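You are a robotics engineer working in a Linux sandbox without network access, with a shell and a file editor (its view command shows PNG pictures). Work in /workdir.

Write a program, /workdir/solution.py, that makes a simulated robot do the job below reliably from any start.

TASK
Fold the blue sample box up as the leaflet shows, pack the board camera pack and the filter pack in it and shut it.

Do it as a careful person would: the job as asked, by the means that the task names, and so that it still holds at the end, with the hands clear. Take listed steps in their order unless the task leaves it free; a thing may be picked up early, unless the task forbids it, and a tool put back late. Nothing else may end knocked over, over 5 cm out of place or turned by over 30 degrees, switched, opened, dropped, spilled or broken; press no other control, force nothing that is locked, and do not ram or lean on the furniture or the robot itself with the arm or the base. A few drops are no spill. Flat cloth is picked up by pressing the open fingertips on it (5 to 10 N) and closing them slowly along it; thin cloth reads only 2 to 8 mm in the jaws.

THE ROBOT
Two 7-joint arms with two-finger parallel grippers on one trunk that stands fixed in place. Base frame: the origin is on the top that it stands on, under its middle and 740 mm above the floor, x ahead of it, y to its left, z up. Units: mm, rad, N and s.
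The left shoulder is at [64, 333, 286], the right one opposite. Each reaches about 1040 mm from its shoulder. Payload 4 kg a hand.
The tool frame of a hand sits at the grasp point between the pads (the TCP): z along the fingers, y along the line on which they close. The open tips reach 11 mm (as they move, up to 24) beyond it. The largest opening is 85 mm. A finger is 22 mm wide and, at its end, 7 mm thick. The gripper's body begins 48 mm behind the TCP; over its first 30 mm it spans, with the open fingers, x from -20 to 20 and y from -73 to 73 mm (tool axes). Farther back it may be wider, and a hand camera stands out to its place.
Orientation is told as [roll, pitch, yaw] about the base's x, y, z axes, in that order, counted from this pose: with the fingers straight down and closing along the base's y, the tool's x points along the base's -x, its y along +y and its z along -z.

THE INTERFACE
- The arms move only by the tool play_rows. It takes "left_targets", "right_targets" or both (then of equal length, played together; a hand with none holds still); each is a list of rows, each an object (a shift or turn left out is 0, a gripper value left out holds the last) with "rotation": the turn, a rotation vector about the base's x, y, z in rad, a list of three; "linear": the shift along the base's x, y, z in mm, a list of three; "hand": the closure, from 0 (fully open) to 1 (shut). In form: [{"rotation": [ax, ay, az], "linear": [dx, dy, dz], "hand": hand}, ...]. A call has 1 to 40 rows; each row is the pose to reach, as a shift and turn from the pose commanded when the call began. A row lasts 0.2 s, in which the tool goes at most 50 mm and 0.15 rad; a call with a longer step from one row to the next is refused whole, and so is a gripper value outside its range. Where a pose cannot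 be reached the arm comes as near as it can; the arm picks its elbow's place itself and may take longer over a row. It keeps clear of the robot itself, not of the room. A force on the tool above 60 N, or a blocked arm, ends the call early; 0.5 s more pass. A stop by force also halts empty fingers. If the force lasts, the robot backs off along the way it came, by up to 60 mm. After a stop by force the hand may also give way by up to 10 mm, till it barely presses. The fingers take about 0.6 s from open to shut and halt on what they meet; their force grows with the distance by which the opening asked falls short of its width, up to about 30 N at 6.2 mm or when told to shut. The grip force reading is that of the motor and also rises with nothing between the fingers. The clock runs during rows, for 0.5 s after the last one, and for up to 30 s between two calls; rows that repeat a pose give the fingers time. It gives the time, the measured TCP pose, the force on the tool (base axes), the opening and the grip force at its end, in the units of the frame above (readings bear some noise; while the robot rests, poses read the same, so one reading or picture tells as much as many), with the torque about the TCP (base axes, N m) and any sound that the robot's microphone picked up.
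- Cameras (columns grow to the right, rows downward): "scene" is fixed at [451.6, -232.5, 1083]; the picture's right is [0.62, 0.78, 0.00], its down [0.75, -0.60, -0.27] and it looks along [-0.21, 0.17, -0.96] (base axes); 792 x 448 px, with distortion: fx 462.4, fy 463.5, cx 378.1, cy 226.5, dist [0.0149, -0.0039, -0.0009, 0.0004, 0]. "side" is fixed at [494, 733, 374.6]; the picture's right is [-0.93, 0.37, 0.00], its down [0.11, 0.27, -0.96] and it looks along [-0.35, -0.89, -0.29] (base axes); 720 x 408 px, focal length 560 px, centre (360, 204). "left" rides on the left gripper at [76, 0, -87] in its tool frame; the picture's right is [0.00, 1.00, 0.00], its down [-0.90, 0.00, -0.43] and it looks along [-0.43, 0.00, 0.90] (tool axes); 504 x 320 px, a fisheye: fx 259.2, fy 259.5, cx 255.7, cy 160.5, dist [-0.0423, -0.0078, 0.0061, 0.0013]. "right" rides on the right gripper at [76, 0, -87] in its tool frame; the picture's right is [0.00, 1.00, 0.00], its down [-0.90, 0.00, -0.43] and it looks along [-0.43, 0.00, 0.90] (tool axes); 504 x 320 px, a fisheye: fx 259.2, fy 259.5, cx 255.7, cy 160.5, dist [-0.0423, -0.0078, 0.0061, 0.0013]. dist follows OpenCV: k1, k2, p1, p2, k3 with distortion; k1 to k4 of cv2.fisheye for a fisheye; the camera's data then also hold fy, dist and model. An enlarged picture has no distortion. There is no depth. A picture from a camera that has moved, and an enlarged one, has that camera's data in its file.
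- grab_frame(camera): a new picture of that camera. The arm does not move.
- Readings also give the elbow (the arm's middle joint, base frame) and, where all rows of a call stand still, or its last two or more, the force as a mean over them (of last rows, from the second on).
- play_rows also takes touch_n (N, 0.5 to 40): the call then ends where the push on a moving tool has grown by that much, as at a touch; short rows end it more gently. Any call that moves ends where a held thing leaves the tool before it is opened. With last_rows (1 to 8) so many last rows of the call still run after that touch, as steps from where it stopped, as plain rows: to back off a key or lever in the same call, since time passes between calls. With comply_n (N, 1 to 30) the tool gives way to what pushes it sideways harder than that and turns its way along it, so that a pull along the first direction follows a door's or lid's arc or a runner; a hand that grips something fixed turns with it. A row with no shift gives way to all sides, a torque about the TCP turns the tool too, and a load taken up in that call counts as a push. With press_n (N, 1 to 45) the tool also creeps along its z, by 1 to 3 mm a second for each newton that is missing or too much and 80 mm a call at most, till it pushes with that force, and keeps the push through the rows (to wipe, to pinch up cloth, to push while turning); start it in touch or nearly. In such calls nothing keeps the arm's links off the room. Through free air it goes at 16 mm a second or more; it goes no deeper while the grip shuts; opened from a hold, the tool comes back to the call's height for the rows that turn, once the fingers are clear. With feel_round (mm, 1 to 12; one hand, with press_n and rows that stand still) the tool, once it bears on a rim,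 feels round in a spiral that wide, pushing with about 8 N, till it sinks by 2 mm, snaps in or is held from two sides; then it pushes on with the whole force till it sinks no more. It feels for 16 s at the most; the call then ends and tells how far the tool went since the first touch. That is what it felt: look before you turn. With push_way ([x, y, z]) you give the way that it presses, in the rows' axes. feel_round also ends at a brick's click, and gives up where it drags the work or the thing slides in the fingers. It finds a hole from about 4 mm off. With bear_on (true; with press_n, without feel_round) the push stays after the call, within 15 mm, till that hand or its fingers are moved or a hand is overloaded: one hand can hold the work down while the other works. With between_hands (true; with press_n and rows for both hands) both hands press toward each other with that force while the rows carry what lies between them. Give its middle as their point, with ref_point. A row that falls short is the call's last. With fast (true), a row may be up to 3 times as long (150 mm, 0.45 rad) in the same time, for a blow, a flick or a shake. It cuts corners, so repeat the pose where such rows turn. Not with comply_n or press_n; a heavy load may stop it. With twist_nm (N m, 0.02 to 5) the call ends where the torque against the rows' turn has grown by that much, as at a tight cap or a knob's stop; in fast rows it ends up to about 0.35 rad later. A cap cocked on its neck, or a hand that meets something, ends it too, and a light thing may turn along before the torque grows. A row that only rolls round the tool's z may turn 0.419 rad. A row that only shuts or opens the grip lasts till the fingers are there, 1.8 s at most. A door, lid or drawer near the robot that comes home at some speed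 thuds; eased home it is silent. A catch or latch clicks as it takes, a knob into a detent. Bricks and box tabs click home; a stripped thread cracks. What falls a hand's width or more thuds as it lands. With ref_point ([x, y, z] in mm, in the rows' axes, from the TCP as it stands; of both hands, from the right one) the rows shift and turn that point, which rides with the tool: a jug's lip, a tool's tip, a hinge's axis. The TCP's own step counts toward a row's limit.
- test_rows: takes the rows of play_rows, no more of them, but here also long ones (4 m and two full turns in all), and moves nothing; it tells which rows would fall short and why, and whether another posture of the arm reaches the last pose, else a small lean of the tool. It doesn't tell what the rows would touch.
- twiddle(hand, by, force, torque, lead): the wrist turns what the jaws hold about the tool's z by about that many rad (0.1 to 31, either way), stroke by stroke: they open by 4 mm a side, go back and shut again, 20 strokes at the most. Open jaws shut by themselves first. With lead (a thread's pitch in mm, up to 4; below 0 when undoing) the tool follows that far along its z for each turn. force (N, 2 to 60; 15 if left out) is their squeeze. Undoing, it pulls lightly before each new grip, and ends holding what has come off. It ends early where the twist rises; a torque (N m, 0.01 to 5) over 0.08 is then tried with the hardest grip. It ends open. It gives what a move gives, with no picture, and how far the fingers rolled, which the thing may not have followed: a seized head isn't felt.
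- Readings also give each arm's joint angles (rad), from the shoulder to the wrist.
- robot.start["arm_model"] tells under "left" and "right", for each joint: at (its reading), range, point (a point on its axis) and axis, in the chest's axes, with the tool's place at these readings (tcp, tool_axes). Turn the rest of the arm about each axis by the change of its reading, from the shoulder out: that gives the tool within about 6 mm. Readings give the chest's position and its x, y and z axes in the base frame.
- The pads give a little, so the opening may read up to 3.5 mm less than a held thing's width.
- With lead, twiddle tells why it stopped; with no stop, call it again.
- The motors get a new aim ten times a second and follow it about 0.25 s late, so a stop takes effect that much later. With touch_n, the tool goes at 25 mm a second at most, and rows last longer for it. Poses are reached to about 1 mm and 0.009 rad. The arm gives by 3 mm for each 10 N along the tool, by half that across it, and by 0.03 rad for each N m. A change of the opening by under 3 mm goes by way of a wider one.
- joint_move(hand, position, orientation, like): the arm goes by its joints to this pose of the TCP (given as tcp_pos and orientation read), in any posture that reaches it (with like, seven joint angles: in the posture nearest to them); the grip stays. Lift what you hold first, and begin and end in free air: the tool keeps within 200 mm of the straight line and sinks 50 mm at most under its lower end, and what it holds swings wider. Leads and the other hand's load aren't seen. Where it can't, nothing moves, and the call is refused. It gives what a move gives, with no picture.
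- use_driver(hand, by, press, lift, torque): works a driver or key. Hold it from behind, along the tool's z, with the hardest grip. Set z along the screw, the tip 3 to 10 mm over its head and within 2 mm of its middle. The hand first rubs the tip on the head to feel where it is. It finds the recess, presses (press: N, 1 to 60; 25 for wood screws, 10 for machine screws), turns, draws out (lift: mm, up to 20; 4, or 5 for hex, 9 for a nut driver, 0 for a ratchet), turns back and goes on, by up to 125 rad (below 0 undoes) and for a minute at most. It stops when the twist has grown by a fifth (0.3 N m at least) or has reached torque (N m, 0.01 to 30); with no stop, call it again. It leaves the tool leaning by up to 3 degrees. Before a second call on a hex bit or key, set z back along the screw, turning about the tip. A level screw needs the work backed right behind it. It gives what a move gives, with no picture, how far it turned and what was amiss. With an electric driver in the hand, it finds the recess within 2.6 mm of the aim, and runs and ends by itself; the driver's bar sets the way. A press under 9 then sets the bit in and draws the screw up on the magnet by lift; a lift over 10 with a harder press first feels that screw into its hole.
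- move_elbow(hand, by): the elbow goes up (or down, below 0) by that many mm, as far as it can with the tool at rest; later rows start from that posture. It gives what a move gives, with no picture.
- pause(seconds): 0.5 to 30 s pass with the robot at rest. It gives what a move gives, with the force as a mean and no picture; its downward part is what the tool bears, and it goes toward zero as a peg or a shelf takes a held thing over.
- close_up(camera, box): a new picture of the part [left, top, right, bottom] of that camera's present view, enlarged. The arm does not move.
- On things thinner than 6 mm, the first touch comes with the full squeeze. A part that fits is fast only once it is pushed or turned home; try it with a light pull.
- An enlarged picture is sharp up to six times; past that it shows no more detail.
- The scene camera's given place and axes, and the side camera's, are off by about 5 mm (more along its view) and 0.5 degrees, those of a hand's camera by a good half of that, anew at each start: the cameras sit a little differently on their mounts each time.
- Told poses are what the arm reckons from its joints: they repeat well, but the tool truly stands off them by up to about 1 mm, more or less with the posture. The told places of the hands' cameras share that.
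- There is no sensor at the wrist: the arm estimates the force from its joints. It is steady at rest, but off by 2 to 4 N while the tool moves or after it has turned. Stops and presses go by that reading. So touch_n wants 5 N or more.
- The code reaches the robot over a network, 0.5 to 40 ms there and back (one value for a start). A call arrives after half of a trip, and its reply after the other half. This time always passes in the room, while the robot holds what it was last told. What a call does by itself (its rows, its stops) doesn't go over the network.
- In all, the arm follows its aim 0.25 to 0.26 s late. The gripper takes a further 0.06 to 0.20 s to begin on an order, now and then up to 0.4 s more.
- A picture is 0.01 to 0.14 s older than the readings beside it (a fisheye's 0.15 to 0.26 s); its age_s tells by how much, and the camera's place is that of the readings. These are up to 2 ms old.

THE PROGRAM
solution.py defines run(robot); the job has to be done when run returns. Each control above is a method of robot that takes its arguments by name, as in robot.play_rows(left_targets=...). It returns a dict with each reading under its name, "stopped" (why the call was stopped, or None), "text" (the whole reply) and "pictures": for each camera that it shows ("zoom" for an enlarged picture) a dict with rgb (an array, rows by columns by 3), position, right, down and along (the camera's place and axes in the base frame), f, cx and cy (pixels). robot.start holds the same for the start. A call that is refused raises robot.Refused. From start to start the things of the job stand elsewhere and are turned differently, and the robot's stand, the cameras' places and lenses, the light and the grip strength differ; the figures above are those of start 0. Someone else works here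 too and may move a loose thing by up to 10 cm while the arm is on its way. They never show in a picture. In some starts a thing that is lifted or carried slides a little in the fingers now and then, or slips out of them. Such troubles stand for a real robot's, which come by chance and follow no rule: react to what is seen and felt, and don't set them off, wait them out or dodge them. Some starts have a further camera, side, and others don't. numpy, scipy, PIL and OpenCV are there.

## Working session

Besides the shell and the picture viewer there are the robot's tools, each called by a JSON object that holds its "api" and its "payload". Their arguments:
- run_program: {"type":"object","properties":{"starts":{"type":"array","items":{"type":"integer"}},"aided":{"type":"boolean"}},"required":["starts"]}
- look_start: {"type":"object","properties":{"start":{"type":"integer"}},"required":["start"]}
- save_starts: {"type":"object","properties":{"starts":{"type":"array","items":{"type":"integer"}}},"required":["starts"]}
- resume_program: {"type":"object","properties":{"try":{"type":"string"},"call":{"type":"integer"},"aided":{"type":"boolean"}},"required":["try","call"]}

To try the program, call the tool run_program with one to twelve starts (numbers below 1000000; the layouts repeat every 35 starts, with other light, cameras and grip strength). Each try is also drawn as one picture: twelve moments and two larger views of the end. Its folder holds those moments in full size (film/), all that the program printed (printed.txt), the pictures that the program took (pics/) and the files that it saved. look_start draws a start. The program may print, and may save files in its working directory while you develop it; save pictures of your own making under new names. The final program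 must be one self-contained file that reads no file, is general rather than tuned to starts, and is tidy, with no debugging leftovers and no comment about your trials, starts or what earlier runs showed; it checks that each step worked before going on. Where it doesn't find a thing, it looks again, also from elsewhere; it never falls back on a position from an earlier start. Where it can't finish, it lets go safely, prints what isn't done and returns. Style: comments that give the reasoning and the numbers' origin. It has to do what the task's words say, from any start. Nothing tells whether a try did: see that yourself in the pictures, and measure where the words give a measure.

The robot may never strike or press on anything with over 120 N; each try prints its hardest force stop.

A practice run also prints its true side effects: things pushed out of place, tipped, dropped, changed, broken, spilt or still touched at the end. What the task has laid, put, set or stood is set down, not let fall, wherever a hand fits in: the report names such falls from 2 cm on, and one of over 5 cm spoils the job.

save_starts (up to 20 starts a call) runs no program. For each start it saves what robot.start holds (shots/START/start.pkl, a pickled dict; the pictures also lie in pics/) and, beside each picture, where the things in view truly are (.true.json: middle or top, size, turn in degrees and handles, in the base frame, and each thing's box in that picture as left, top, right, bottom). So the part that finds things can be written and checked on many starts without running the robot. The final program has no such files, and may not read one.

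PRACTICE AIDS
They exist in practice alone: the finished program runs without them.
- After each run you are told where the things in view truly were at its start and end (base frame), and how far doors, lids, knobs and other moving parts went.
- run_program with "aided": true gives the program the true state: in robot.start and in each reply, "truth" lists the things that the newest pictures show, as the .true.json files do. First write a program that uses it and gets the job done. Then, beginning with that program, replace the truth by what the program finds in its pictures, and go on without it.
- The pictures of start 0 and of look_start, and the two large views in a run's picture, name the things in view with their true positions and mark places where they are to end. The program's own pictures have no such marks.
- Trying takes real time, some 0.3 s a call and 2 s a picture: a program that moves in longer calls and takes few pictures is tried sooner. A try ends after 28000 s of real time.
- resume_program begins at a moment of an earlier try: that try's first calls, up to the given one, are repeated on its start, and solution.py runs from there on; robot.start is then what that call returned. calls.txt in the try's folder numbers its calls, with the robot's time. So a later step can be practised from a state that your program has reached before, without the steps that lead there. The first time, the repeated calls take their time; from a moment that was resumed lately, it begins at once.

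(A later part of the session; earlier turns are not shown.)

```bash
cd /workdir/dev; cat src/5_fold.py
```

```text
    # ---- step 2 of the leaflet: front and back wall

    def wall_push(self, crease, flat, angles, axes, length=WALL, overlap=15):
        way = [behind(crease, flat, angle, length, overlap, axes) for angle in angles]
        return [self.on_box(vec(*tips[:2], max(tips[2], 1)), axes) for tips in way]

    def lift_front_edge(self):
        """No finger gets under flat card, but a pad that bears on its edge lifts it by friction."""
        # Tilted by 3.5, the inner finger clears the card while the outer one is on the table.
        arms, axes = self.arms, rot(X, 3.5) @ tool(0)
        pad = rot(X, 3.5) @ vec(0, OPEN / 2, 0)     # from the outer pad to the jaws' middle
        outside = self.on_box(vec(45, -122, 8) + pad, axes, OPEN)
        arms.move("left", shifted(outside, 70 * Z), outside)
        arms.touch("left", -14 * Z, "the table")
        if not arms.shift("left", self.box.axes @ (12 * Y), touch_n=6, speed=10):
            return                      # the edge stands off the table already
        # The edge is 7 away.  The pad gives 0.55 for each N and needs 10 N or more to hold it.
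        early = max(0, 6 - self.box.local(arms.here("left")[0])[1] + self.box.local(outside[0])[1])
        arms.shift("left", self.box.axes @ ((early + 6 + 2 * self.retries) * Y))
        edge = self.box.local(arms.here("left")[0]) + tip_length(OPEN) * axes[:, 2] - pad
        crease = vec(45, 0, 0) + FRONT_CREASE
        arms.move("left", *[self.on_box(crease + rot(X, -angle) @ (edge - crease) + pad, axes, OPEN)
                            for angle in (11, 22, 33, 45)], speed=150)
        arms.shift("left", self.box.axes @ vec(0, -30, 0))

    def raise_front(self):
        """The right hand holds the floor down; the left ends up holding the front wall."""
        arms, axes, crease = self.arms, tool(0), vec(62, 0, 0) + FRONT_CREASE
        self.hover("left")
        holder = tool(180, -12, -10)
        self.pin("right", (-32, 28, 5), holder, 42, self.on_box(vec(-50, 15, 90), holder))
        self.measure("left")
        self.folds["front"] = 10
        self.lift_front_edge()
        arms.move("left", self.on_box(vec(62, -128, 50), axes), self.on_box(vec(62, -128, 1), axes))
        arms.move("left", *self.wall_push(crease, -Y, range(5, 131, 9), axes), speed=90)
        arms.wait(3)
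        top = crease + vec(0, -4, 85)
        arms.move("left", *self.wall_push(crease, -Y, range(120, 59, -15), axes),
                  self.on_box(top - 36 * Y, axes), self.on_box(top, axes, 60))
        arms.move("left", (*self.on_box(crease + 35 * Z, axes)[:2], 60))
        self.grasp_wall("left", Y)
        self.folds["front"] = 88

    def swung(self, angle, radius=2 * HALF_DEPTH):
        """The left hand on the front wall, with the floor swung up about the back crease."""
        crease = BACK_CREASE + 62 * X + rot(X, -angle) @ (-radius * Y)
        lean = rot(X, -min(angle, 20))  # more would bring the wrist to the mast
        return self.on_box(crease + lean @ (35 * Z), lean @ tool(0))

    def crease_back(self):
        """Crease the back wall by swinging the floor up while the lid's side is held down."""
        arms, axes = self.arms, tool(180, 0, 8)
        self.hold(1, Place(262, 0, 90), self.raise_front)
        self.folds["back"] = 10
        # Held by the back wall at first, so that the lid's own crease stays whole and stiff.
        self.pin("right", (-70, 105, 3), axes, 15, self.on_box(vec(-70, 105, 70), axes))
        arms.move("left", *[self.swung(angle) for angle in range(5, 86, 5)], speed=80)
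        arms.move("left", *[self.swung(angle) for angle in range(80, 49, -5)], speed=120)
        axes = tool(180)
        arms.shift("right", 30 * Z)
        arms.move("right", self.on_box(vec(-110, 110, 90), axes))
        # Past upright there is no room there, and the hand holds the lid's wing instead.
        self.box = Place(300, 25, 90)
        arms.move_both({"left": [self.swung(50)], "right": [self.on_box(vec(-105, 150, 70), axes)]},
                       speed=80)
        self.pin("right", (-100, 178, 3), axes, 15, self.on_box(vec(-100, 178, 50), axes))
        arms.move("left", *[self.swung(angle, 107.5) for angle in range(56, 123, 6)], speed=80)
        arms.wait(5)
        arms.move("left", *[self.swung(angle) for angle in range(116, 73, -6)], speed=120)
        arms.move("right", self.on_box(vec(-108, 182, 60), axes),
                  *[self.on_box(tips, tool(195, 0, -12)) for tips in ((-125, 165, 140), (-235, -20, 150))])
        # As the floor comes down the lid rises, and its end, 220 from the crease, has to
        # pass in front of the mast's foot (60 from its axis, 117 high).
        way = []
        for angle in (74, *range(70, -1, -5)):
            self.box = Place(np.interp(angle, (0, 10, 20, 30, 40), (250, 285, 312, 330, 342)), 0, 90)
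            way.append(self.swung(angle))
        arms.move("left", *way, speed=100)
        self.carry("left", WALL_PLACE)
        self.folds["back"] = 60
        self.check_folds("right", 35, "the back wall", "back")

    def stand_front_wall(self):
        """The swing has opened the front crease.  A tilt of the hand sets it to over 50 again."""
        arms, crease = self.arms, vec(62, 0, 0) + FRONT_CREASE

        def push(angles):
            """The wrist keeps back from a leaflet at first, and from the mast at the end."""
            return [self.wall_push(FRONT_CREASE + 30 * X, -Y, [angle],
                                   tool(0, 0, np.interp(angle, (50, 120), (8, -6))))[0]
                    for angle in angles]

        held = arms.here("left")
        arms.move("left", *[turned(held, self.box.world(crease), rot(self.box.axes @ X, -angle))
                            for angle in (8, 16, 24)])
        arms.wait(4)
        self.let_go("left", OPEN, 50)
        start = push([36])[0]
        arms.move("left", shifted(start, 70 * Z), shifted(start, 60 * Z), start)
        arms.move("left", *push(range(50, 131, 10)), speed=120)
        arms.move("left", *push(range(134, 159, 4)), speed=40)
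        arms.wait(6)
        way = push(range(140, 69, -10))
        arms.move("left", *way, shifted(way[-1], 70 * Z), speed=120)
        self.folds["front"] = 87

    def stand_back_wall(self):
        """Push the lid over by its wing, then follow it down to the wall and press that."""
        arms, passing = self.arms, tool(-22, -10)

        def push(angles, x=97, length=154, overlap=20):
            """Close to the robot the hand is turned, or the last joint would meet its stop."""
            return [self.wall_push(BACK_CREASE + x * X, Y, [angle],
                                   tool(np.interp(angle, (80, 110), (-22, 0)), 0, 8), length, overlap)[0]
                    for angle in angles]

        arms.move("left", self.on_box(vec(125, -40, 150), passing), self.on_box(vec(125, 165, 150), passing),
                  shifted(push([46])[0], self.box.axes @ vec(12, 4, 20)))
        arms.move("left", *push(range(46, 119, 6)), *push([122], 55, 150), *push([125], 30, WALL + 4, 15),
                  speed=100)
        arms.move("left", *push(range(130, 159, 4), 30, WALL + 4, 15), speed=40)
        arms.wait(6)
        arms.move("left", *push([140, 125], 30, WALL + 4, 15), *push([122], 55, 150),
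                  *push([110, 95, 78]), speed=120)
        arms.move("left", self.on_box(vec(130, 100, 160), passing), self.on_box(vec(140, -40, 170), passing))
        self.folds["back"] = 86

    def stand_walls(self):
        """The right hand holds its side flap down while the left folds both walls to 150."""
        axes = side_tool(-1, 0, 10, -22)
        self.hold(1, WALL_PLACE, self.raise_front)
        self.pin("right", (-195, 0, 5), axes, 30, self.on_box(vec(-195, 0, 90), axes))
        self.stand_front_wall()
        self.stand_back_wall()
        # The side flaps have bent the ears back a little.
        self.folds.update({(ear, side): -10 for ear in EARS.values() for side in HAND})
        self.check_folds("left", 72, "the front or back wall", "front", "back")

    # ---- step 3: the ears

    def grasp_front(self, side):
        """Leaning outward, the hand leaves the middle and the other side free."""
        hand = HAND[side]
        grip = (*self.on_box(vec(side * 46, -HALF_DEPTH, 35), side_tool(side, 0, 20))[:2], 45)
        self.arms.move(hand, backed(grip, 80), backed(grip, 42))
        self.arms.reach_in(hand, grip, "the front wall")
        self.grasp_wall(hand, Y)

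    def fold_ear(self, side, end):
        """end is 1 for the back wall's ear and -1 for the front wall's."""
        arms, hand = self.arms, HAND[side]

        def push(angle, shift=(0, 0, 0)):
            radius, z, *leaning = interpolate(EAR_PUSH[end], angle)
            axes = side_tool(side, *leaning)
            along = vec(side * cos(angle), -end * sin(angle), 0)
            normal = vec(side * sin(angle), end * cos(angle), 0)
            # A finger that leans over the ear meets its top edge, not its face.
            over = max(0, normal @ axes[:, 2]) / -axes[2, 2] * (np.interp(radius, (36, 48), (56, 46)) - z)
            tips = vec(side * EAR_CREASE, end * HALF_DEPTH, z) + radius * along
            return self.on_box(tips + (finger_offset(normal, axes) + over) * normal + shift, axes)

        if end > 0:
            arms.move(hand, push(-16, (side * 60, -60, 90)), push(-16, (side * 30, 12, 0)),
                      push(-16, (0, 12, 0)))
        else:
            arms.move(hand, push(-16, (0, -8, 70)), push(-16, (0, -8, 0)))
        arms.move(hand, *[push(angle) for angle in np.linspace(-16, 150, 17)], speed=80)
        arms.wait(6)
        way = [push(angle) for angle in np.linspace(135, 70, 6)]
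        arms.move(hand, *way, backed(way[-1], 80), speed=120)
        self.folds[EARS[end], side] = 88

    def nudge_back_wall(self, side):
        """Folding the ears leaves the back wall leaning back; a push on the wing rights it."""
        def straddle(y, x=115, z=131):
            return self.on_box(vec(side * x, y, z), side_tool(side, 0), OPEN)

        hand = HAND[side]
        self.arms.move(hand, straddle(-40, 130, 170), straddle(70, 125, 165), straddle(70))
        # The back finger, 42 behind the middle, takes the lid to 99.
        self.arms.move(hand, straddle(-8), speed=80)
        self.arms.wait(1)
        self.arms.move(hand, straddle(40), straddle(40, 125, 170), straddle(-40, 130, 180), speed=120)

    def fold_ears(self, side):
        view = self.hold(-side, WORK_PLACE, lambda: self.grasp_front(-side))
        for end, ear in EARS.items():
            if not self.retries or self.fold_seen(view, (ear, side)) < 68:
                self.fold_ear(side, end)
        self.nudge_back_wall(side)
        self.check_folds(HAND[side], 68, "an ear", *[(ear, side) for ear in EARS.values()])

    # ---- steps 4 and 5: the side walls

    def crease_side(self, hand, side):
        """Tip the box onto its side flap, which afterwards stands off the table."""
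        held, pivot = self.arms.here(hand), self.box.world(side * HALF_LENGTH * X)
        way = [turned(held, pivot, rot(self.box.axes @ Y, side * angle)) for angle in range(0, 46, 5)]
        self.arms.move(hand, *way[1:], speed=100)
        self.arms.wait(4)
        self.arms.move(hand, *way[-2::-1], speed=100)
        self.folds["outer", side] = 20

    def roll_side(self, side):
        """Open jaws raise the flap and roll it over the ears: the inner finger does the pushing."""
        arms, hand, axes = self.arms, HAND[side], side_tool(side, -90, 0, -14)

        def inner_finger(x, z, opening=50, told=None):
            tips = vec(side * (x + 7 + opening / 2), -4, z)
            return *self.on_box(tips, axes, opening)[:2], told or opening

        arms.move(hand, inner_finger(235, 130), inner_finger(235, 10))
        # The flap is 131 long; the finger meets its end 15 above its tip.
        arms.move(hand, *[inner_finger(89.5 + 131 * cos(angle), max(8, 131 * sin(angle) - 15))
                          for angle in range(10, 91, 10)], speed=120)
        # The ears stop the outer wall, and the inner wall bends over about the rim.
        arms.move(hand, *[inner_finger(88 - radius * sin(angle) + 1.5 * cos(angle),
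                                       63 + radius * cos(angle) + 1.5 * sin(angle))
                          for angle, radius in zip(range(10, 91, 10), np.linspace(52.7, 50, 9))], speed=60)
        # Down on its free edge, then the jaws shut on both walls till they lie together.
        arms.move(hand, inner_finger(36, 55), inner_finger(36, 32),
                  *[inner_finger(84 - opening, 30, opening) for opening in range(45, 14, -5)], speed=40)
        arms.move(hand, *[inner_finger(72.5, 30, 11)] * 3, *[inner_finger(72.5, 30, 11, 8)] * 3)
        arms.set_jaws(hand, 24)

    def seat_side(self, side, depth):
        """A press on the rim, with 3 N for each mm of depth, sends the two tabs into their slots."""
        arms, hand, axes = self.arms, HAND[side], side_tool(side, -90, 0, -14)

        def over_rim(height, opening=0):
            """The leaning fingertips' lower corner is 11 from their middle."""
            return *self.on_box(vec(side * 83, 0, RIM + height + 11 * sin(14)), axes)[:2], opening

        arms.move(hand, over_rim(14, None), over_rim(14, None))
        arms.move(hand, over_rim(8))
        arms.move(hand, over_rim(-depth), over_rim(-depth), speed=15)
        arms.move(hand, over_rim(25))

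    def grasp_side(self, side, y=-8, lean=14):
        hand = HAND[side]
        grip = (*self.on_box(vec(side * 84.75, y, 33), side_tool(side, -90, 0, -lean))[:2], 30)
        self.arms.move(hand, backed(grip, 60), backed(grip, 42))
        self.arms.reach_in(hand, grip, "a side wall")
        self.grasp_wall(hand, X)

    def fold_side(self, side):
        """The other hand holds the front wall or, once that is made, its own side wall."""
        hand, clicks = HAND[side], self.clicks_before.setdefault(side, self.arms.clicks)
        self.hold(-side, WORK_PLACE, lambda: self.grasp_front(-1) if side > 0 else self.grasp_side(1))
        self.rest(hand)
        self.crease_side(HAND[-side], side)
        self.roll_side(side)
        self.folds.update({(name, side): 90 for name in ("outer", "rim", "inner")}, front=90)
        for depth in (5, 8, 11):
            self.seat_side(side, depth)
            if self.arms.clicks >= clicks + 2:
                break
        # Two clicks at once may sound as one, so after a second go one will do.
        if self.arms.clicks < clicks + (1 if self.retries else 2):
            raise Trouble("the tabs of a side wall did not click home")
        self.grasp_side(side)

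    # ---- packing
    # The jaws close along the box, and their links, 61 to either side, must stay inside its
    # rims at 80.  So the first pack is laid in at 12 and pushed on to 43, where the lid's wing
    # still passes it; that leaves a finger's room beside the second at -16.

    def is_packed(self, pack, views):
        x, y = self.box.middle[:2]
        return (self.spot(pack, views, 2 * HALF_CARD, (x - 70, x + 70), (y - 90, y + 90))
                and all(abs(self.box.local(pack.place.middle)[:2]) < (62, 32)))

    def lay_in(self, hand, pack, quarter, x):
        """Carry the held pack low to the box, over its side wall and down onto its floor."""
        arms = self.arms
        yaw = self.box.yaw - 90 - 90 * quarter
        beside = Place(*self.beside_box(pack), yaw)
        goal = Place(*self.box.world(vec(x, 5, 0))[:2], yaw)
        way = self.carrying_way(hand, pack, beside, quarter, 20)
        way += [(*self.pack_grip(pack, place, quarter, 20, z)[:2], None)
                for place, z in ((beside, RIM + 12), (goal, RIM + 12))]
        arms.move(hand, *way, speed=150)
        down = (*self.pack_grip(pack, goal, quarter, 20, HALF_CARD)[:2], None)
        # A pack that has slid in the fingers stands sooner; higher up it has met a wall.
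        if arms.move(hand, down, touch_n=10) and arms.here(hand)[0][2] - down[0][2] > 22:
            arms.move(hand, *way[:-4:-1])
            raise Trouble(f"the {pack.name} met the box")
        arms.set_jaws(hand, arms.opening(hand) + 6)
        arms.move(hand, backed(arms.here(hand), 110))

    def beside_box(self, pack):
        return self.box.world(vec(np.sign(self.box.local(pack.place.middle)[0]) * 190, 5, 0))[:2]

    def pack_in(self, pack, x):
        for hand in list(self.arms.holds):
            self.let_go(hand)
        views = self.measure(*SHOULDER)
        if self.is_packed(pack, views):
            return
        self.seek(pack, views)
        for _ in range(3):
            plan = self.plan_pick(pack, [self.beside_box(pack)], [(0, 20), (2, 20)])
            if plan:
                break
            self.put_aside(pack)
        else:
            raise Trouble(f"no hand can bring the {pack.name} to the box")
        hand, quarter = plan[:2]
        self.pick(hand, pack, quarter, 20)
        self.lay_in(hand, pack, quarter, x)
        if not self.is_packed(pack, self.measure(*SHOULDER)):
            raise Trouble(f"the {pack.name} is not in the box")

    def make_room(self):
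        """Push the first pack toward the left hand's side wall with the shut fingers."""
        arms, pack, axes = self.arms, self.packs[0], tool(-90, 0, -20)

        def finger(x, z):
            return self.on_box(vec(x, np.clip(y, -10, 10), z), axes)

        if self.retries and not self.is_packed(pack, self.measure(*SHOULDER)):
            self.pack_in(pack, 12)
        x, y = self.box.local(pack.place.middle)[:2]
        turn = pack.place.yaw - self.box.yaw
        half = (pack.length * abs(cos(turn)) + pack.WIDTH * abs(sin(turn))) / 2
        start, end = max(x - half - 14, -32), 67 - 2 * half - 7
        self.rest("right")
        arms.move("left", backed(finger(start, 11), 110), backed(finger(start, 11), 25))
        arms.reach_in("left", finger(start, 11), "the " + pack.name)
        arms.move("left", finger(end, 11), finger(end, 11), finger(end - 5, 11), speed=40)
        arms.move("left", backed(arms.here("left"), 110))
        packed = self.is_packed(pack, self.measure(*SHOULDER))
        if not packed or self.box.local(pack.place.middle)[0] + half < 62:
            raise Trouble(f"the {pack.name} did not slide aside")

    # ---- step 6: wings and tuck

    def fold_wing(self, side):
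        """A whole crease is stiffer than the lid's hold, so the jaws break it; a push does the rest."""
        arms, hand = self.arms, HAND[side]

        def grip(angle, up=0, opening=None):
            turn = rot(Z, -side * angle)
            tips = vec(side * WING_CREASE, 56, 118 + up) + turn @ (side * 38 * X)
            return *self.on_box(tips, turn @ side_tool(side, 0))[:2], opening

        def push(angle, shift=(0, 0, 0)):
            radius, z, *leaning = interpolate(WING_PUSH, angle)
            axes = side_tool(side, *leaning)
            # The back wall has 4 degrees of play either way, and the push takes it up.
            lid = rot(X, np.interp(angle, (70, 110), (1, -7)))
            along = lid @ vec(side * cos(angle), -sin(angle), 0)
            normal = lid @ vec(side * sin(angle), cos(angle), 0)
            tips = BACK_CREASE + side * WING_CREASE * X + lid @ ((WALL + z) * Z) + radius * along
            return self.on_box(tips + finger_offset(normal, axes) * normal + shift, axes)

        view = self.hold(-side, Place(265, -side * 40, 90), lambda: self.grasp_side(-side, -25, 18))
        if not self.retries or self.fold_seen(view, ("wing", side)) < 20:
            arms.move(hand, grip(0, 120, 45), grip(0))
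            arms.grasp(hand, 1.5, 6, "a wing")
            arms.move(hand, *[grip(angle) for angle in (*range(10, 101, 10), 100, 100, 100, 100)])
            arms.move(hand, *[grip(angle) for angle in range(90, 49, -10)])
            self.let_go(hand, distance=60)
        arms.move(hand, push(20, (side * 15, 0, 60)), push(20))
        arms.move(hand, *[push(angle) for angle in np.linspace(30, 158, 14)], speed=70)
        arms.wait(6)
        way = [push(angle) for angle in np.linspace(143, 70, 6)]
        arms.move(hand, *way, backed(way[-1], 60), speed=120)
        self.folds["wing", side] = 92
        self.check_folds(hand, 78, "a wing", ("wing", side))

    def crease_tuck(self):
        """The jaws break the tuck's crease; tilting farther would take the wrist too far out."""
        arms = self.arms

        def grip(angle, reach=24, opening=None):
            turn = rot(X, angle - 4)
            tips = tuck_crease(94, 86) - 50 * X + turn @ (reach * Z)
            return *self.on_box(tips, turn @ tool(180))[:2], opening

        self.hold(1, Place(250, 40, 90), lambda: self.grasp_side(1, -25, 18))
        arms.move("right", self.on_box(vec(-170, 0, 260), tool(180), 60), grip(0, 85), grip(0))
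        arms.grasp("right", 1.5, 6, "the tuck")
        arms.move("right", *[grip(angle) for angle in range(8, 65, 8)])
        arms.wait(4)
        arms.move("right", *[grip(angle) for angle in (56, 48, 40)])
        self.let_go("right", distance=65)
        self.folds["tuck"] = 36
        self.carry("left", Place(265, 40, 90))

    # ---- step 7: shutting the lid

    def press_rim(self, side):
        """Two fingertips on the rim's outer half hold the box and leave the wing room to enter."""
        hand, axes = HAND[side], side_tool(side, 0, 21)
        seat = self.on_box(vec(side * 93, -18, RIM + 8), axes, 44)
        self.arms.move(hand, self.on_box(vec(side * 135, -60, 130), side_tool(side, -45, 10, -10), 44),
                       shifted(seat, self.box.axes @ vec(side * 30, 0, 50)), seat)
        self.arms.touch(hand, -18 * Z, "the rim")
        self.arms.press(hand, 17, self.box.axes @ vec(-side * .19, 0, -1))

    def steer_tuck(self):
        """The open jaws sit astride the corner of lid and tuck and steer the tuck in."""
        arms, x, upright, jaws = self.arms, -35 * X, tool(180), 39

        def on_tuck(tuck):
            """Short of square it is the outer edge of the finger's end, 7 thick, that bears."""
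            edge = 7 * (tuck < 90)
            pad = tuck_crease(89) + rot(X, tuck) @ vec(0, HALF_CARD, 41 + edge) + edge * Y
            return self.on_box(pad + x + jaws / 2 * Y, upright, jaws)

        def on_corner(rise, tuck, lean, opening=jaws, depth=None):
            tips, axes = astride(rise, tuck, lean, opening, depth)
            return self.on_box(tips + x, axes, opening)

        if "lid" not in self.folds:
            # The front finger folds the tuck down while the lid is still upright and stiff.  It
            # must not slide toward the tuck's end, or its friction would pull the lid along.
            start = shifted(on_tuck(35), self.box.axes @ (42 * Y))
            arms.move("right", shifted(on_tuck(35), 55 * Z), shifted(start, 40 * Z), start)
            arms.move("right", *[on_tuck(tuck) for tuck in np.linspace(35, 118, 10)], speed=50)
            arms.wait(3)
            self.folds.update(lid=45, tuck=60)
            states = np.linspace((86, 118, 0), (42, 118, 16), 10)
        else:
            # The lid has sprung half open again: the back finger takes it, then the jaws narrow.
            way = [on_corner(rise, 55, lean, OPEN, depth)
                   for rise, lean, depth in np.linspace((80, 0, 20), (44, -10, 9), 5)]
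            arms.move("right", shifted(way[0], 75 * Z), way[0])
            arms.move("right", *way[1:], *[on_corner(44, 55, -10, opening, 9)
                                           for opening in np.linspace(80, jaws, 9)], speed=50)
            states = np.linspace((44, 62, -9), (42, 118, 16), 8)
        # Folded by 118, the tuck's end passes inside the front wall.
        states = np.vstack([states, np.linspace((38, 118, 20), (23, 112, 30), 4)])
        arms.move("right", *[on_corner(*state) for state in states], speed=40)

    def press_lid(self):
        """The back finger takes the lid home.  Returns the height at which it came to rest."""
        arms = self.arms

        def on_lid(rise, lean=0):
            tips = tuck_crease(rise, 90) + rot(X, -rise) @ vec(-35, 28, HALF_CARD)
            return self.on_box(tips + rot(X, lean) @ (-22 * Y), rot(X, lean) @ tool(180), 44)

        arms.move("right", on_lid(22, 15), on_lid(20), speed=40)
        arms.move("right", *[on_lid(rise) for rise in (14, 8, 3, -3)], touch_n=14)
        arms.wait(5)
        height = arms.pose("right")[0][2] - tip_length(44)
        arms.shift("right", 60 * Z)
        return height

    def shut_lid(self):
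        if "left" in self.arms.holds:
            self.let_go("left", distance=60)
        else:
            self.measure(*SHOULDER)
        self.press_rim(1)
        self.measure("right")
        self.steer_tuck()
        if self.press_lid() > RIM + 2:
            raise Trouble("the lid met something on its way down")
        self.let_go("left")
        self.folds.update({"back": 90, "lid": 90, "tuck": 90, ("wing", 1): 90, ("wing", -1): 90})
        self.measure(*SHOULDER)
        self.rest(*SHOULDER)

    # ---- the whole job

    def raise_flat_front(self):
        self.square_up()
        self.raise_front()

    def steps(self):
        """What is to be done, in the leaflet's order: (words, method, arguments)."""
        camera_pack, filter_pack = self.packs
        return [("finding the blank and the packs", self.survey, ()),
                ("making room for the folding", self.clear_table, ()),
                ("raising the front wall", self.raise_flat_front, ()),
                ("creasing the back wall", self.crease_back, ()),
                ("standing both walls up", self.stand_walls, ()),
                ("folding in the first two ears", self.fold_ears, (-1,)),
                ("folding in the other two ears", self.fold_ears, (1,)),
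                ("rolling in the first side wall", self.fold_side, (1,)),
                ("rolling in the other side wall", self.fold_side, (-1,)),
                ("packing the board camera pack", self.pack_in, (camera_pack, 12)),
                ("sliding it aside", self.make_room, ()),
                ("packing the filter pack", self.pack_in, (filter_pack, -16)),
                ("folding the lid's first wing", self.fold_wing, (1,)),
                ("folding its other wing", self.fold_wing, (-1,)),
                ("creasing its tuck", self.crease_tuck, ()),
                ("shutting the lid", self.shut_lid, ())]

    def see_through(self, method, arguments):
        """Every step can begin anew from free hands and a fresh look.  Returns whether it worked."""
        for self.retries in range(5):
            try:
                method(*arguments)
                return True
            except (Trouble, self.robot.Refused) as trouble:
                print("Setback:", trouble)
                self.back_off()
        return False


def run(robot):
    job = Job(robot)
    steps = job.steps()
    for number, (_, method, arguments) in enumerate(steps):
        if not job.see_through(method, arguments):
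            print("Not done:", "; ".join(words for words, _, _ in steps[number:]))
            return
    print("The box is folded, packed and shut.")
```

```bash
cd /workdir/dev; cat x9.py; cat x3.py; cat x_head.py
```

```text
ZS=(62,59,56)
def run(robot):
    p,self,say=boot(robot,'042_start0','fold_side1');say('start')
    side=1;arms, hand, axes = self.arms, HAND[side], side_tool(side, -90, 0, -14)
    def inner_finger(x, z, opening=50, told=None):
        tips = vec(side * (x + 7 + opening / 2), -4, z)
        return *self.on_box(tips, axes, opening)[:2], opening if told is None else told
    arms.move(hand, inner_finger(235, 130), inner_finger(235, 10))
    arms.move(hand, *[inner_finger(89.5 + 131 * cos(angle), max(8, 131 * sin(angle) - 15)) for angle in range(10, 91, 10)], speed=120);say('up')
    arms.move(hand,*[inner_finger(88 - radius * sin(angle) + 1.5 * cos(angle), 63 + radius * cos(angle) + 1.5 * sin(angle))
        for angle,radius in ((10,52),(20,52),(30,50),(40,44),(50,36),(60,30),(70,28),(80,28),(90,28))],speed=60);say('level')
    for z in ZS:
        arms.move(hand,inner_finger(60,z),speed=30);say(f'z{z}')
    arms.wait(3);say('held')
    arms.move(hand,inner_finger(34,54),speed=60);say('out')
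    arms.move(hand,inner_finger(34,33),speed=60);say('down')
    for opening,z in ((43,27),(36,22),(29,18),(22,16),(16,15)):
        arms.move(hand,inner_finger(84-opening,z,opening),speed=40);say(f'narrow{opening}')
    arms.move(hand, *[inner_finger(72.5, 15, 11,7)] * 4);say('pinch');print(p.last['left_finger_force'],p.last['left_opening'])
    for z in (11,8):
        arms.move(hand, inner_finger(72.5, z, 11, 7),speed=15);say(f'down{z}')
    arms.set_jaws(hand, 24);say('open')
    self.seat_side(side,5);say('seat')
    print(' '*3000)
def run(robot):
    p,self,say=boot(robot,'042_start0','fold_side1');say('start')
    side=1;arms, hand, axes = self.arms, HAND[side], side_tool(side, -90, 0, -14)
    def inner_finger(x, z, opening=50, told=None):
        tips = vec(side * (x + 7 + opening / 2), -4, z)
        return *self.on_box(tips, axes, opening)[:2], opening if told is None else told
    arms.move(hand, inner_finger(235, 130), inner_finger(235, 10))
    arms.move(hand, *[inner_finger(89.5 + 131 * cos(angle), max(8, 131 * sin(angle) - 15)) for angle in range(10, 91, 10)], speed=120);say('up')
    arms.move(hand, *[inner_finger(88 - radius * sin(angle) + 1.5 * cos(angle), 63 + radius * cos(angle) + 1.5 * sin(angle))
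                      for angle, radius in zip(range(10, 91, 10), np.linspace(52.7, 50, 9))], speed=60);say('level')
    arms.move(hand, inner_finger(36, 55), inner_finger(36, 32),*[inner_finger(84 - opening, 30, opening) for opening in range(45, 14, -5)], speed=40);say('narrow')
    arms.move(hand, *[inner_finger(72.5, 30, 11)] * 3, *[inner_finger(72.5, 30, 11, 8)] * 3);say('pinch')
    arms.set_jaws(hand, 24);say('open')
    arms.move(hand,inner_finger(72,130,24));arms.wait(20);say('left')
    def outer_finger(x,z,lean,opening):
        ax=side_tool(side,-90,lean,-14)
        tips=vec(side*x,-4,z)+rot(Y,side*lean)@vec(-side*opening/2,0,0)
        return self.on_box(tips,ax,opening)
    arms.move(hand,outer_finger(144,110,15,OPEN),outer_finger(144,110,15,OPEN),outer_finger(144,28,15,OPEN));say('astride')
    for a in (45,60,75,90):
        arms.move(hand,outer_finger(91+60*cos(a),52*sin(a),15+(a-45)/4.5,OPEN),speed=80);say(f'raise{a}')
    arms.move(hand,*[outer_finger(90,52,25,o) for o in (75,65,55)],speed=80);say('narrow')
    arms.move(hand,inner_finger(36, 55),speed=60);say('level')
    arms.move(hand, inner_finger(36, 32),*[inner_finger(84 - opening, 30, opening) for opening in range(45, 14, -5)], speed=40);say('narrow')
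    arms.move(hand, *[inner_finger(72.5, 30, 11,0)] * 3);say('pinch');print(p.last['left_finger_force'],p.last['left_opening'])
    for z in (26,22,20,18,16,14):
        arms.move(hand, inner_finger(72.5, z, 11, 0),speed=15);say(f'down{z}')
    arms.set_jaws(hand, 24);say('open')
    self.seat_side(side,5);say('seat')
    print(' '*3000)

def boot(robot,runname,stage):
    p=Proxy(robot);job=Job(p)
    S=pickle.load(open(f'/workdir/runs/{runname}/st_{stage}.pkl','rb'))
    job.box=Place(*S['box']);job.folds=S['folds'];job.mounts=S['mounts'];job.leaflet_ahead=S['la']
    for k,q in zip(job.packs,S['packs']): k.place=None if q is None else Place(*q)
    job.arms.holds=S['holds'];job.__dict__.update(S.get('more',{}))
    def say(t):
        T=p.truth();print(f'[{p.n}] {t:10s}',p.state(True).split('box')[0],'box',fm(T['blue sample box']['centre'],1) if 'blue sample box' in T else '',' '.join(f"{v}={T[k]['now']:.1f}" for k,v in SHN.items() if k in T and v in('B','ro','rt','ri','lo','lt','li','rbe','rfe')))
    return p,job,say
```

```bash
cd /workdir/dev; cat src/4_job.py
```

```text
# ------------------------------------------------------------------- the job

def behind(crease, flat, angle, length, overlap, axes):
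    """Shut fingertips that hold a flap at this angle from behind.

    flat is the way from the crease in which the flap lay.  The finger meets the
    flap's edge overlap above its tip or, past upright, its face that far from the edge.
    """
    along = flat * cos(angle) + Z * sin(angle)
    outward = flat * sin(angle) - Z * cos(angle)
    corner = axes[:, :2] @ (np.sign(np.round(flat @ axes[:, :2], 3)) * (11, 7))
    half = flat * (corner @ flat) + Z * corner[2]
    up = -axes[:, 2]
    contact = length * along - overlap * up if up @ outward < 0 else (length - overlap) * along
    return crease + HALF_CARD * outward + half + contact


def finger_offset(normal, axes):
    """From a flap's middle plane to the middle of the shut fingertips that lean on it."""
    return HALF_CARD + 11 * abs(normal @ axes[:, 0]) + 7 * abs(normal @ axes[:, 1])


def interpolate(table, key):
    return [np.interp(key, table[:, 0], column) for column in table.T[1:]]


# How a shut hand pushes ears and wings round their upright creases while its links and
# camera keep clear of the walls and the lid.  Columns: flap's angle, distance from
# the crease, height of the tips, camera toward, lean outward, lean toward the lid.
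EAR_PUSH = {1: np.array([(-16, 48, 30, 0, 30, -35), (20, 46, 28, 0, 28, -33),
                         (60, 40, 20, -30, 20, -27), (100, 36, 15, -60, 12, -22),
                         (160, 36, 15, -90, 8, -22)], float),
            -1: np.array([(-16, 38, 28, 0, 0, -8), (40, 38, 28, -30, 0, -6),
                          (100, 36, 28, -70, 3, -5), (160, 36, 28, -90, 5, -5)], float)}
WING_PUSH = np.array([(20, 44, 54, 0, 14, -3), (50, 42, 50, 0, 24, -12), (90, 38, 40, 0, 28, -22),
                      (120, 34, 34, -20, 20, -28), (170, 34, 34, -30, 12, -28)], float)

EARS = {1: "back ear", -1: "front ear"}
BACK_CREASE = vec(0, HALF_DEPTH, HALF_CARD)
FRONT_CREASE = vec(0, -HALF_DEPTH, HALF_CARD)


def tuck_crease(rise, back=91):
    """The tuck's crease when the lid rises from the back wall at this angle (0 is shut)."""
    return BACK_CREASE + rot(X, back - 90) @ vec(0, 0, WALL) + LID * vec(0, -cos(rise), sin(rise))


def astride(rise, tuck, lean, opening, depth=None):
    """Fingertips with the back one on the lid and the front one on the tuck, and their axes."""
    to_lid = 90 - rise - lean
    to_tuck = 180 - tuck - to_lid
    leaning = rot(X, lean)
    corner = tuck_crease(rise) + rot(X, (to_lid - to_tuck) / 2) @ leaning @ Z * (
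        HALF_CARD / sin((to_lid + to_tuck) / 2))
    depth = depth or opening / (tan(to_lid) + tan(to_tuck))
    return corner + leaning @ vec(0, depth * tan(to_lid) - opening / 2, -depth), leaning @ tool(180)


# The flat blank rubs on the table evenly: its centre of friction and radius of gyration.
FRICTION_CENTRE, GYRATION = vec(0, 55, 0), 135
FLAT_PLACE = Place(210, 0, 90)          # where both hands reach the front wall
WALL_PLACE = Place(230, 0, 90)          # a finger fits between the front wall and a leaflet ahead
WORK_PLACE = Place(250, 0, 90)          # the upright lid clears the mast, the floor the table's edge
LOW = 14                                # packs are carried this high, so that a slip does no harm


def waiting_pose(hand, x, y):
    """Leaning out keeps the upper arm off the vertical, where the shoulder would swing round."""
    return vec(x, SIDE[hand] * y, 245), tool(0, 10), OPEN


class Job:
    def __init__(self, robot):
        self.robot, self.arms = robot, Arms(robot)
        self.mounts = {camera: np.zeros(6) for camera in ("scene", "left", "right")}
        self.packs = the_packs()
        self.box = None
        self.folds = {}                 # the panels' expected angles; only 0 and 90 are certain
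        self.clicks_before = {}         # side: the clicks heard before that wall was begun
        self.walls_held = {}            # hand: the normal of the wall that it took last
        self.leaflet_ahead = False
        self.retries = 0                # of the step in hand

    # ---- small moves

    def on_box(self, tips, axes, opening=0):
        """A waypoint from fingertips and axes in the box frame."""
        return at_tips(self.box.world(tips), self.box.axes @ axes, opening)

    def rest(self, *hands):
        self.wait_at({hand: waiting_pose(hand, 360, 420) for hand in hands})

    def hover(self, *hands):
        """Ahead of the upright lid, with the whole tray in the camera's view."""
        self.wait_at({hand: waiting_pose(hand, 320, 150) for hand in hands})

    def wait_at(self, poses):
        """Go to these poses, and take the chance to bring the elbows back up.

        An elbow drifts from move to move till a joint meets its stop.  When it is up,
        the third joint reads zero; the second is negative if the shoulder has swung round.
        """
        arms = self.arms
        ways = {hand: [pose] for hand, pose in poses.items()
                if np.linalg.norm(arms.here(hand)[0] - pose[0]) > 3}
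        if ways:
            arms.move_both(ways, speed=240)
        for hand, pose in poses.items():
            joints = arms.joints(hand)
            if joints[1] < 0 or abs(joints[2]) > 100:
                arms.move(hand, waiting_pose(hand, 400, 420), speed=240)
                arms.reset_posture(hand, waiting_pose(hand, 400, 420))
                arms.move(hand, pose, speed=240)
            elif abs(joints[2]) > 30:
                arms.raise_elbow(hand)

    def let_go(self, hand, opening=None, distance=90):
        """Open and draw back along the fingers, if the hand is down at the work."""
        arms = self.arms
        if arms.here(hand)[0][2] > 230:
            return
        if hand not in arms.pressing:
            arms.set_jaws(hand, opening or min(OPEN, arms.opening(hand) + 25))
        else:
            arms.ease(hand)
        arms.move(hand, backed(arms.here(hand), distance))

    def withdraw(self, hand):
        """Set down or let go of whatever the hand has, and go up and away."""
        arms = self.arms
        if arms.holds.pop(hand, 0) > 40:                # a pack
            arms.shift(hand, (25 - arms.here(hand)[0][2]) * Z, touch_n=10)
        self.let_go(hand)
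        position, axes, _ = arms.here(hand)
        if position[2] < 230:           # the upright lid ends 221 over the table
            arms.move(hand, (vec(*position[:2], 250), axes, None))
        self.rest(hand)

    def back_off(self):
        for hand in sorted(SHOULDER, key=lambda hand: hand in self.arms.holds):
            try:
                self.withdraw(hand)
            except (Trouble, self.robot.Refused) as trouble:
                print("While backing off,", trouble)

    def grasp_wall(self, hand, normal):
        """Single card reads 3 in the jaws, a rolled side wall 9 to 10."""
        least, most = (7, 13) if normal[0] else (1.5, 6)
        self.arms.grasp(hand, least, most, "a wall of the box")
        self.walls_held[hand] = normal

    def pin(self, hand, tips, axes, force, *before):
        """Hold the card down with shut fingertips."""
        self.arms.move(hand, *before, self.on_box(vec(*tips) + 8 * Z, axes))
        self.arms.touch(hand, -18 * Z, "the card")
        self.arms.press(hand, force)

    def carry(self, hand, goal, speed=100):
        """Slide the box, which this hand holds by a wall, to another place."""
        start, held = self.box, self.arms.here(hand)
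        turn = wrap(goal.yaw - start.yaw)
        way = [shifted(turned(held, start.middle, rot(Z, share * turn)),
                       share * (goal.middle - start.middle))
               for share in np.linspace(0, 1, 2 + int(abs(turn) / 10))[1:]]
        self.arms.move(hand, *way, speed=speed)
        self.box = goal

    def hold(self, side, place, grasp):
        """Have this side's hand hold the box at a place.  Returns the other hand's view of it."""
        arms, hand, other = self.arms, HAND[side], HAND[-side]
        if hand not in arms.holds:
            if not arms.holds and not arms.pressing:
                self.measure(*SHOULDER)
            self.hover(hand)
            grasp()
        self.let_go(other)
        self.carry(hand, place)
        return self.measure(other)[0]

    # ---- looking

    def look(self, *cameras):
        time.sleep(.3)                  # a hand camera's picture is up to 0.26 s old
        return [View(camera, self.arms.take(self.robot.grab_frame(camera=camera))["pictures"][camera],
                     self.mounts[camera]) for camera in cameras]

    def locate(self, views, calibrate=False):
        """Find the box in these views: first close to where it should be, then farther off."""
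        walls = [normal for hand, normal in self.walls_held.items() if hand in self.arms.holds]
        known = (self.box, walls[0]) if walls else None
        for span, turn_span in ((15, 5), (120, 30)):
            guess = search_box(views, self.folds, self.box, span, 0 if walls else turn_span)
            place, firmness, mounts = fit_box(views, self.folds, guess, known, calibrate)
            if firmness > 10:
                self.box = place
                self.mounts.update(mounts)
                return True
        return False

    def measure(self, *hands):
        """Measure the box's place from these free hands, and from elsewhere if need be."""
        expected = self.box
        self.hover(*hands)
        views = self.look(*hands)
        if not self.locate(views):
            hand, side = hands[0], SIDE[hands[0]]
            self.arms.move(hand, (vec(320, side * 230, 260), tool(side * 50, 5, side * 12), OPEN))
            views += self.look(hand, "scene")
            self.hover(hand)
            if not self.locate(views):
                raise Trouble("the box is not to be seen")
        if (self.arms.holds or self.arms.pressing) and not self.box.near(expected, 10, 4):
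            raise Trouble("the box has shifted under the hand that holds it")
        return views

    def fold_seen(self, view, name):
        return fold_angle(view, self.box, self.folds, name)

    def check_folds(self, hand, least, what, *names):
        """A picture tells a fold to about 8 degrees."""
        view = self.measure(hand)[0]
        if any(self.fold_seen(view, name) < least for name in names):
            raise Trouble(f"{what} sprang back too far")

    def take_posture(self):
        """Up from wherever the hands stand, then to a posture with the elbows up."""
        arms = self.arms
        arms.move_both({hand: [(vec(*arms.here(hand)[0][:2], 370), arms.here(hand)[1], OPEN)]
                        for hand in SHOULDER})
        for hand in sorted(SHOULDER, key=lambda hand: -abs(arms.here(hand)[0][1])):
            arms.reset_posture(hand, shifted(waiting_pose(hand, 400, 420), 100 * Z))
        self.rest(*SHOULDER)

    def survey(self):
        """Find the blank and the packs, and fit the cameras' mounts on the blank's outline."""
        self.take_posture()
        views = self.look("scene", "left", "right")
        self.hover(*SHOULDER)
        views += self.look("left", "right")
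        for chosen in (views[:1], views):
            self.box = search_box(chosen, {}, Place(170, 0, 0), 280, 180)
            if self.locate(views, calibrate=True):
                break
        else:
            raise Trouble("the blank is not to be seen")
        # The leaflet stands beyond the blank's lid.
        self.leaflet_ahead = self.box.yaw < 0
        for pack in self.packs:
            self.seek(pack, views)

    def calibrate(self):
        """Two views from each hand, a quarter turn apart, tell its camera's mount from the box's place."""
        arms = self.arms
        arms.move_both({hand: [(vec(280, side * 170, 210), tool(side * 90, 10), OPEN)]
                        for side, hand in HAND.items()})
        views = self.look("left", "right")
        arms.move_both({hand: [(vec(280, side * 110, 180), tool(0, 5), OPEN)]
                        for side, hand in HAND.items()})
        views += self.look("left", "right")
        if not self.locate(views, calibrate=True):
            raise Trouble("the blank is not to be seen")

    def spot(self, pack, views, z=0, xs=(-120, 480), ys=(-760, 760)):
        """Whether the pack shows in these views; other things match its print by under 0.78."""
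        found = [find_pack(view, pack, z + pack.height, xs, ys) for view in views]
        place, match = max(found, key=lambda item: item[1])
        if match > .82:
            pack.place = place
        return match > .82

    def seek(self, pack, views=()):
        """Look for the pack in these views, then from one place after another."""
        if views and self.spot(pack, views):
            return
        self.rest(*SHOULDER)
        if self.spot(pack, self.look("scene", "left", "right")):
            return
        for position, toward, lean in (((240, 170, 270), 0, 10), ((260, 540, 270), 0, 10),
                                       ((300, 330, 270), -60, 0)):
            self.arms.move_both({hand: [(vec(*position) * vec(1, side, 1), tool(side * toward, lean), OPEN)]
                                 for side, hand in HAND.items()})
            if self.spot(pack, self.look("left", "right", "scene")):
                self.rest(*SHOULDER)
                return
        raise Trouble(f"the {pack.name} is not to be seen")

    # ---- the packs

    def pack_grip(self, pack, place, quarter, lean, z=0):
        """The grip on a pack, the wrist leaning along its long (quarter 0, 2) or short side."""
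        axes = rot(Z, place.yaw + 90 * quarter) @ tool(0, lean)
        width = pack.length if quarter % 2 else pack.WIDTH
        # The lower corner of the fingertips stays 5 over the ground, the pads' middle on the pack's.
        tips = place.middle + (z + 5 + 11 * sin(lean)) * Z + axes[:, 2] * vec(6, 6, 0)
        return at_tips(tips, axes, width)[0], axes, min(OPEN, width + 30)

    def carrying_way(self, hand, pack, goal, quarter, lean):
        """Low over the table, first out from between the robot's posts, then across."""
        start = pack.place
        corner = vec(max(start.middle[0], goal.middle[0]), start.middle[1], 0)
        grips = [self.pack_grip(pack, place, quarter, lean) for place in (start, goal)]
        turn = np.degrees(between(hand, *grips)[3])
        turn += wrap(goal.yaw - start.yaw - turn)
        way = []
        for share in np.linspace(0, 1, 13):
            middle = [np.interp(share, (0, .5, 1), values)
                      for values in zip(start.middle, corner, goal.middle)]
            place = Place(*middle[:2], start.yaw + share * turn)
            way.append((*self.pack_grip(pack, place, quarter, lean, LOW)[:2], None))
        return way

    def plan_pick(self, pack, goals, grips):
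        """The hand, grip and goal with most room on the way, or None."""
        plans = []
        for hand in SHOULDER:
            for quarter, lean in grips:
                if (hand, quarter, lean) in pack.out_of_reach:
                    continue
                grip = self.pack_grip(pack, pack.place, quarter, lean)
                for rank, middle in enumerate(goals):
                    # It ends with its long side along x.
                    for toward in ((90, -90) if quarter % 2 else (0,)):
                        goal = Place(*middle, toward - 90 * quarter)
                        way = self.carrying_way(hand, pack, goal, quarter, lean)
                        gap = min(room(hand, waypoint, self.leaflet_ahead)
                                  for waypoint in [grip, backed(grip, 110)] + way)
                        if gap > 5:
                            score = min(gap, 30) - lean / 2 - 10 * rank - 5 * (quarter % 2)
                            plans.append((score, hand, quarter, lean, goal))
        return max(plans, key=lambda plan: plan[0])[1:] if plans else None

    def pick(self, hand, pack, quarter, lean):
        """Look at the pack from just above, and take it if it still lies there."""
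        arms, planned, what = self.arms, pack.place, "the " + pack.name
        above = backed(self.pack_grip(pack, planned, quarter, lean), 110)
        self.rest(HAND[-SIDE[hand]])
        try:
            arms.move(hand, (vec(max(above[0][0], 240), above[0][1], 240), *above[1:]), above)
            x, y = planned.middle[:2]
            seen = self.spot(pack, self.look(hand), 0, (x - 130, x + 130), (y - 130, y + 130))
            if not seen or not pack.place.near(planned, 25, 15):
                raise Trouble(f"{what} has been moved")
            grip = self.pack_grip(pack, pack.place, quarter, lean)
            arms.move(hand, backed(grip, 35))
            arms.reach_in(hand, grip, what)
        except OutOfReach:
            pack.out_of_reach.append((hand, quarter, lean))
            raise
        width = pack.length if quarter % 2 else pack.WIDTH
        arms.grasp(hand, width - 6, width + 3, what)
        pack.out_of_reach = []

    def in_the_way(self, pack):
        """Whether it lies where the blank, its flaps or the hands will pass."""
        x, y = pack.place.middle[:2]
        near_blank = np.linalg.norm(self.box.world(OUTLINE) - pack.place.middle, axis=1).min() < 45
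        return near_blank or abs(y) < (355 if x > 130 else 290)

    def free_spots(self, pack):
        """Places beside the work, clear of the blank and of the other pack, nearest first."""
        things = [self.box.world(OUTLINE)] + [other.place.middle[None] for other in self.packs
                                              if other is not pack and other.place]
        gaps = [50, 100]
        spots = [(x, side * y) for side in (1, -1) for x, y in ((245, 372), (170, 400), (245, 470))
                 if y < 420 or side * pack.place.middle[1] > 420 or side * self.box.middle[1] > 100]
        spots = [spot for spot in spots
                 if all(np.linalg.norm(thing[:, :2] - spot, axis=1).min() > gap
                        for thing, gap in zip(things, gaps))]
        spots.sort(key=lambda spot: np.linalg.norm(pack.place.middle[:2] - spot) + 150 * (spot[0] < 200))
        # If only the far hand can take it, that hand brings it to where the near one can.
        return spots[:3] + [(270, np.sign(pack.place.middle[1]) * 235)]

    def put_aside(self, pack):
        """Set a pack down beside the work, turned so that it can be taken for the box."""
        arms = self.arms
        grips = [(quarter, lean) for quarter in range(4) for lean in (10, 20, 30, 40)]
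        plan = self.plan_pick(pack, self.free_spots(pack), grips)
        if plan is None:
            raise Trouble(f"no hand reaches the {pack.name}")
        hand, quarter, lean, goal = plan
        self.rest(hand)
        self.pick(hand, pack, quarter, lean)
        arms.move(hand, *self.carrying_way(hand, pack, goal, quarter, lean), speed=150)
        arms.shift(hand, -(LOW + 1) * Z, touch_n=10)
        arms.set_jaws(hand, min(OPEN, arms.opening(hand) + 25))
        self.withdraw(hand)
        self.seek(pack)

    def clear_table(self):
        for pack in self.packs:
            if self.retries:
                self.seek(pack)
            for _ in range(3):
                if self.in_the_way(pack):
                    self.put_aside(pack)
            if self.in_the_way(pack):
                raise Trouble(f"the {pack.name} still lies in the way")

    # ---- bringing the flat blank between the arms

    def plan_drag(self, shift):
        """Where two open fingertips can press on one panel and go most of this way."""
        plans = []
        seats = [(0, 0, 90, 0), (0, 167, 90, 0), (0, 85, 90, 5), (0, 247, 90, 10), (0, -80, 90, 15)]
        seats += [(side * x, 0, 0, 10) for side in (1, -1) for x in (119, 185)]
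        for x, y, across, cost in seats:
            for hand in SHOULDER:
                for toward in (across, across + 180):
                    for lean in (0, 15, 30):
                        # The finger's corner that bears on the card is to be on the seat.
                        axes = rot(Z, toward) @ tool(0, lean)
                        tips = vec(x, y, 3) - (11 * axes[:, 0] if lean else 0)
                        start = self.on_box(tips, axes, 70)
                        gaps = np.minimum.accumulate([
                            room(hand, shifted(start, share * shift), self.leaflet_ahead)
                            for share in np.linspace(0, 1, 11)])
                        steps = int((gaps > 8).sum()) - 1
                        if steps > 1 and all(self.can_enter(hand, shifted(start, share * shift))
                                             for share in (0, steps / 10)):
                            score = 20 * steps + min(gaps[steps], 30) - cost - lean / 3
                            plans.append((score, hand, start, shift * steps / 10))
        if not plans:
            raise Trouble("no hand reaches the blank")
        return max(plans, key=lambda plan: plan[0])[1:]

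    def entry(self, waypoint):
        """The way from the free room ahead of the robot down to 50 over a waypoint on the table."""
        above = shifted(waypoint, 50 * Z)
        outside = vec(np.clip(above[0][0], 220, 320), above[0][1], 200)
        return [shifted(above, share * (outside - above[0])) for share in np.linspace(1, 0, 5)]

    def can_enter(self, hand, waypoint):
        return all(room(hand, pose, self.leaflet_ahead) > 5 for pose in self.entry(waypoint))

    def approach(self, hand, waypoint):
        self.rest(HAND[-SIDE[hand]])
        self.arms.move(hand, *self.entry(waypoint), shifted(waypoint, 8 * Z))
        self.arms.touch(hand, -18 * Z, "the table")

    def drag(self, shift):
        """Card follows pressing fingertips by about five sixths of their way."""
        shift = shift * min(1, 170 / np.linalg.norm(shift))
        hand, start, stroke = self.plan_drag(shift * 1.2)
        arms, pressing = self.arms, {"press_n": 14, "push_way": [0, 0, -1]}
        self.approach(hand, start)
        arms.move(hand, *[arms.here(hand)] * 3, **pressing)
        arms.shift(hand, stroke, speed=120, **pressing)
        self.box = Place(*(self.box.middle + stroke / 1.2)[:2], self.box.yaw)
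        self.leave_table(hand)

    def leave_table(self, hand):
        self.arms.move(hand, *self.entry(self.arms.here(hand))[::-1])

    def plan_turn(self, angle):
        """The push on an edge that turns the blank farthest toward this angle, or None.

        A push turns it about a point on the far side of its centre of friction,
        at the squared radius of gyration over the push's lever.
        """
        edges = [(vec(side * 190, end * 49.5, 0), -end * Y) for side in (1, -1) for end in (1, -1)]
        edges += [(vec(side * x, y, 0), -side * X) for side in (1, -1)
                  for x, y in ((72.5, 242), (134.5, -80), (128.5, 177))]
        outline = self.box.world(OUTLINE)
        limit = max(LEAFLET_FOOT - 10, outline[:, 0].max() + 3) if self.leaflet_ahead else np.inf
        plans = []
        for point, inward in edges:
            lever = np.cross(point - FRICTION_CENTRE, inward)[2]
            if lever * angle < 0:
                continue
            pivot = self.box.world(FRICTION_CENTRE + np.cross(Z, inward) * GYRATION ** 2 / lever)
            for hand in SHOULDER:
                for quarter in range(4):
                    axes = tool(heading(inward) + 90 * quarter)
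                    contact = self.on_box(point - inward * (7 if quarter % 2 else 11), axes)
                    way = [shifted(contact, -14 * self.box.axes @ inward)]
                    if not self.can_enter(hand, way[0]):
                        continue
                    for step in range(0, int(min(abs(angle), 70)) + 1, 5):
                        turn = rot(Z, np.sign(angle) * step)
                        waypoint = turned(contact, pivot, turn)
                        centre = pivot + turn @ (self.box.world(FRICTION_CENTRE) - pivot)
                        swept = pivot + (outline - pivot) @ turn.T
                        if (room(hand, waypoint, self.leaflet_ahead) < 8
                                or not self.can_enter(hand, waypoint) or swept[:, 0].max() > limit
                                or centre[0] < 20 or abs(centre[1]) > 230
                                or any(np.linalg.norm(swept - pack.place.middle, axis=1).min() < 50
                                       for pack in self.packs if pack.place)):
                            break
                        way.append(waypoint)
                    turned_by = 5 * (len(way) - 2)
                    if turned_by >= 20:
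                        turn = rot(Z, np.sign(angle) * turned_by)
                        after = Place(*(pivot + turn @ (self.box.middle - pivot))[:2],
                                      self.box.yaw + np.sign(angle) * turned_by)
                        plans.append((turned_by + abs(lever) / 20, hand, way, after))
        return max(plans, key=lambda plan: plan[0])[1:] if plans else None

    def push(self, hand, way, after):
        """The card is 3 thick, so the fingertips have to stay on the table as they push."""
        self.approach(hand, way[0])
        lowered = self.arms.here(hand)[0] - way[0][0]
        self.arms.move(hand, *[shifted(waypoint, lowered * Z) for waypoint in way[1:]], speed=80,
                       press_n=6, push_way=[0, 0, -1])
        self.arms.shift(hand, unit(way[-2][0] - way[-1][0]) * 5 + 3 * Z)
        self.box = after
        self.leave_table(hand)

    def next_flat_move(self):
        """The next drag or push as (method, arguments), or None when the blank lies right."""
        angle = wrap(90 - self.box.yaw)
        shift = FLAT_PLACE.middle - self.box.middle
        if self.leaflet_ahead:
            shift[0] = min(shift[0], LEAFLET_FOOT - 28 - self.box.world(OUTLINE)[:, 0].max())
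        if abs(angle) < 21:
            return (self.drag, [shift]) if np.linalg.norm(shift) > 22 else None
        plan = self.plan_turn(angle)
        if plan:
            return self.push, plan
        # No push has room: bring it to where it can spin, 240 being its radius.
        centre = self.box.world(FRICTION_CENTRE)
        if self.leaflet_ahead:
            shift = vec(LEAFLET_FOOT - 265, np.clip(centre[1], -60, 60), 0) - centre
        if np.linalg.norm(shift) < 20:
            shift = vec(0, -np.sign(centre[1]) * 100, 0)
        return self.drag, [shift]

    def square_up(self):
        """Drag and turn the flat blank till it lies between the arms, its lid toward the robot."""
        for _ in range(14):
            self.measure(*SHOULDER)
            move = self.next_flat_move()
            if move is None:
                self.calibrate()
                if self.next_flat_move() is None:
                    return
                continue
            move[0](*move[1])
        raise Trouble("the blank could not be brought between the arms")
```

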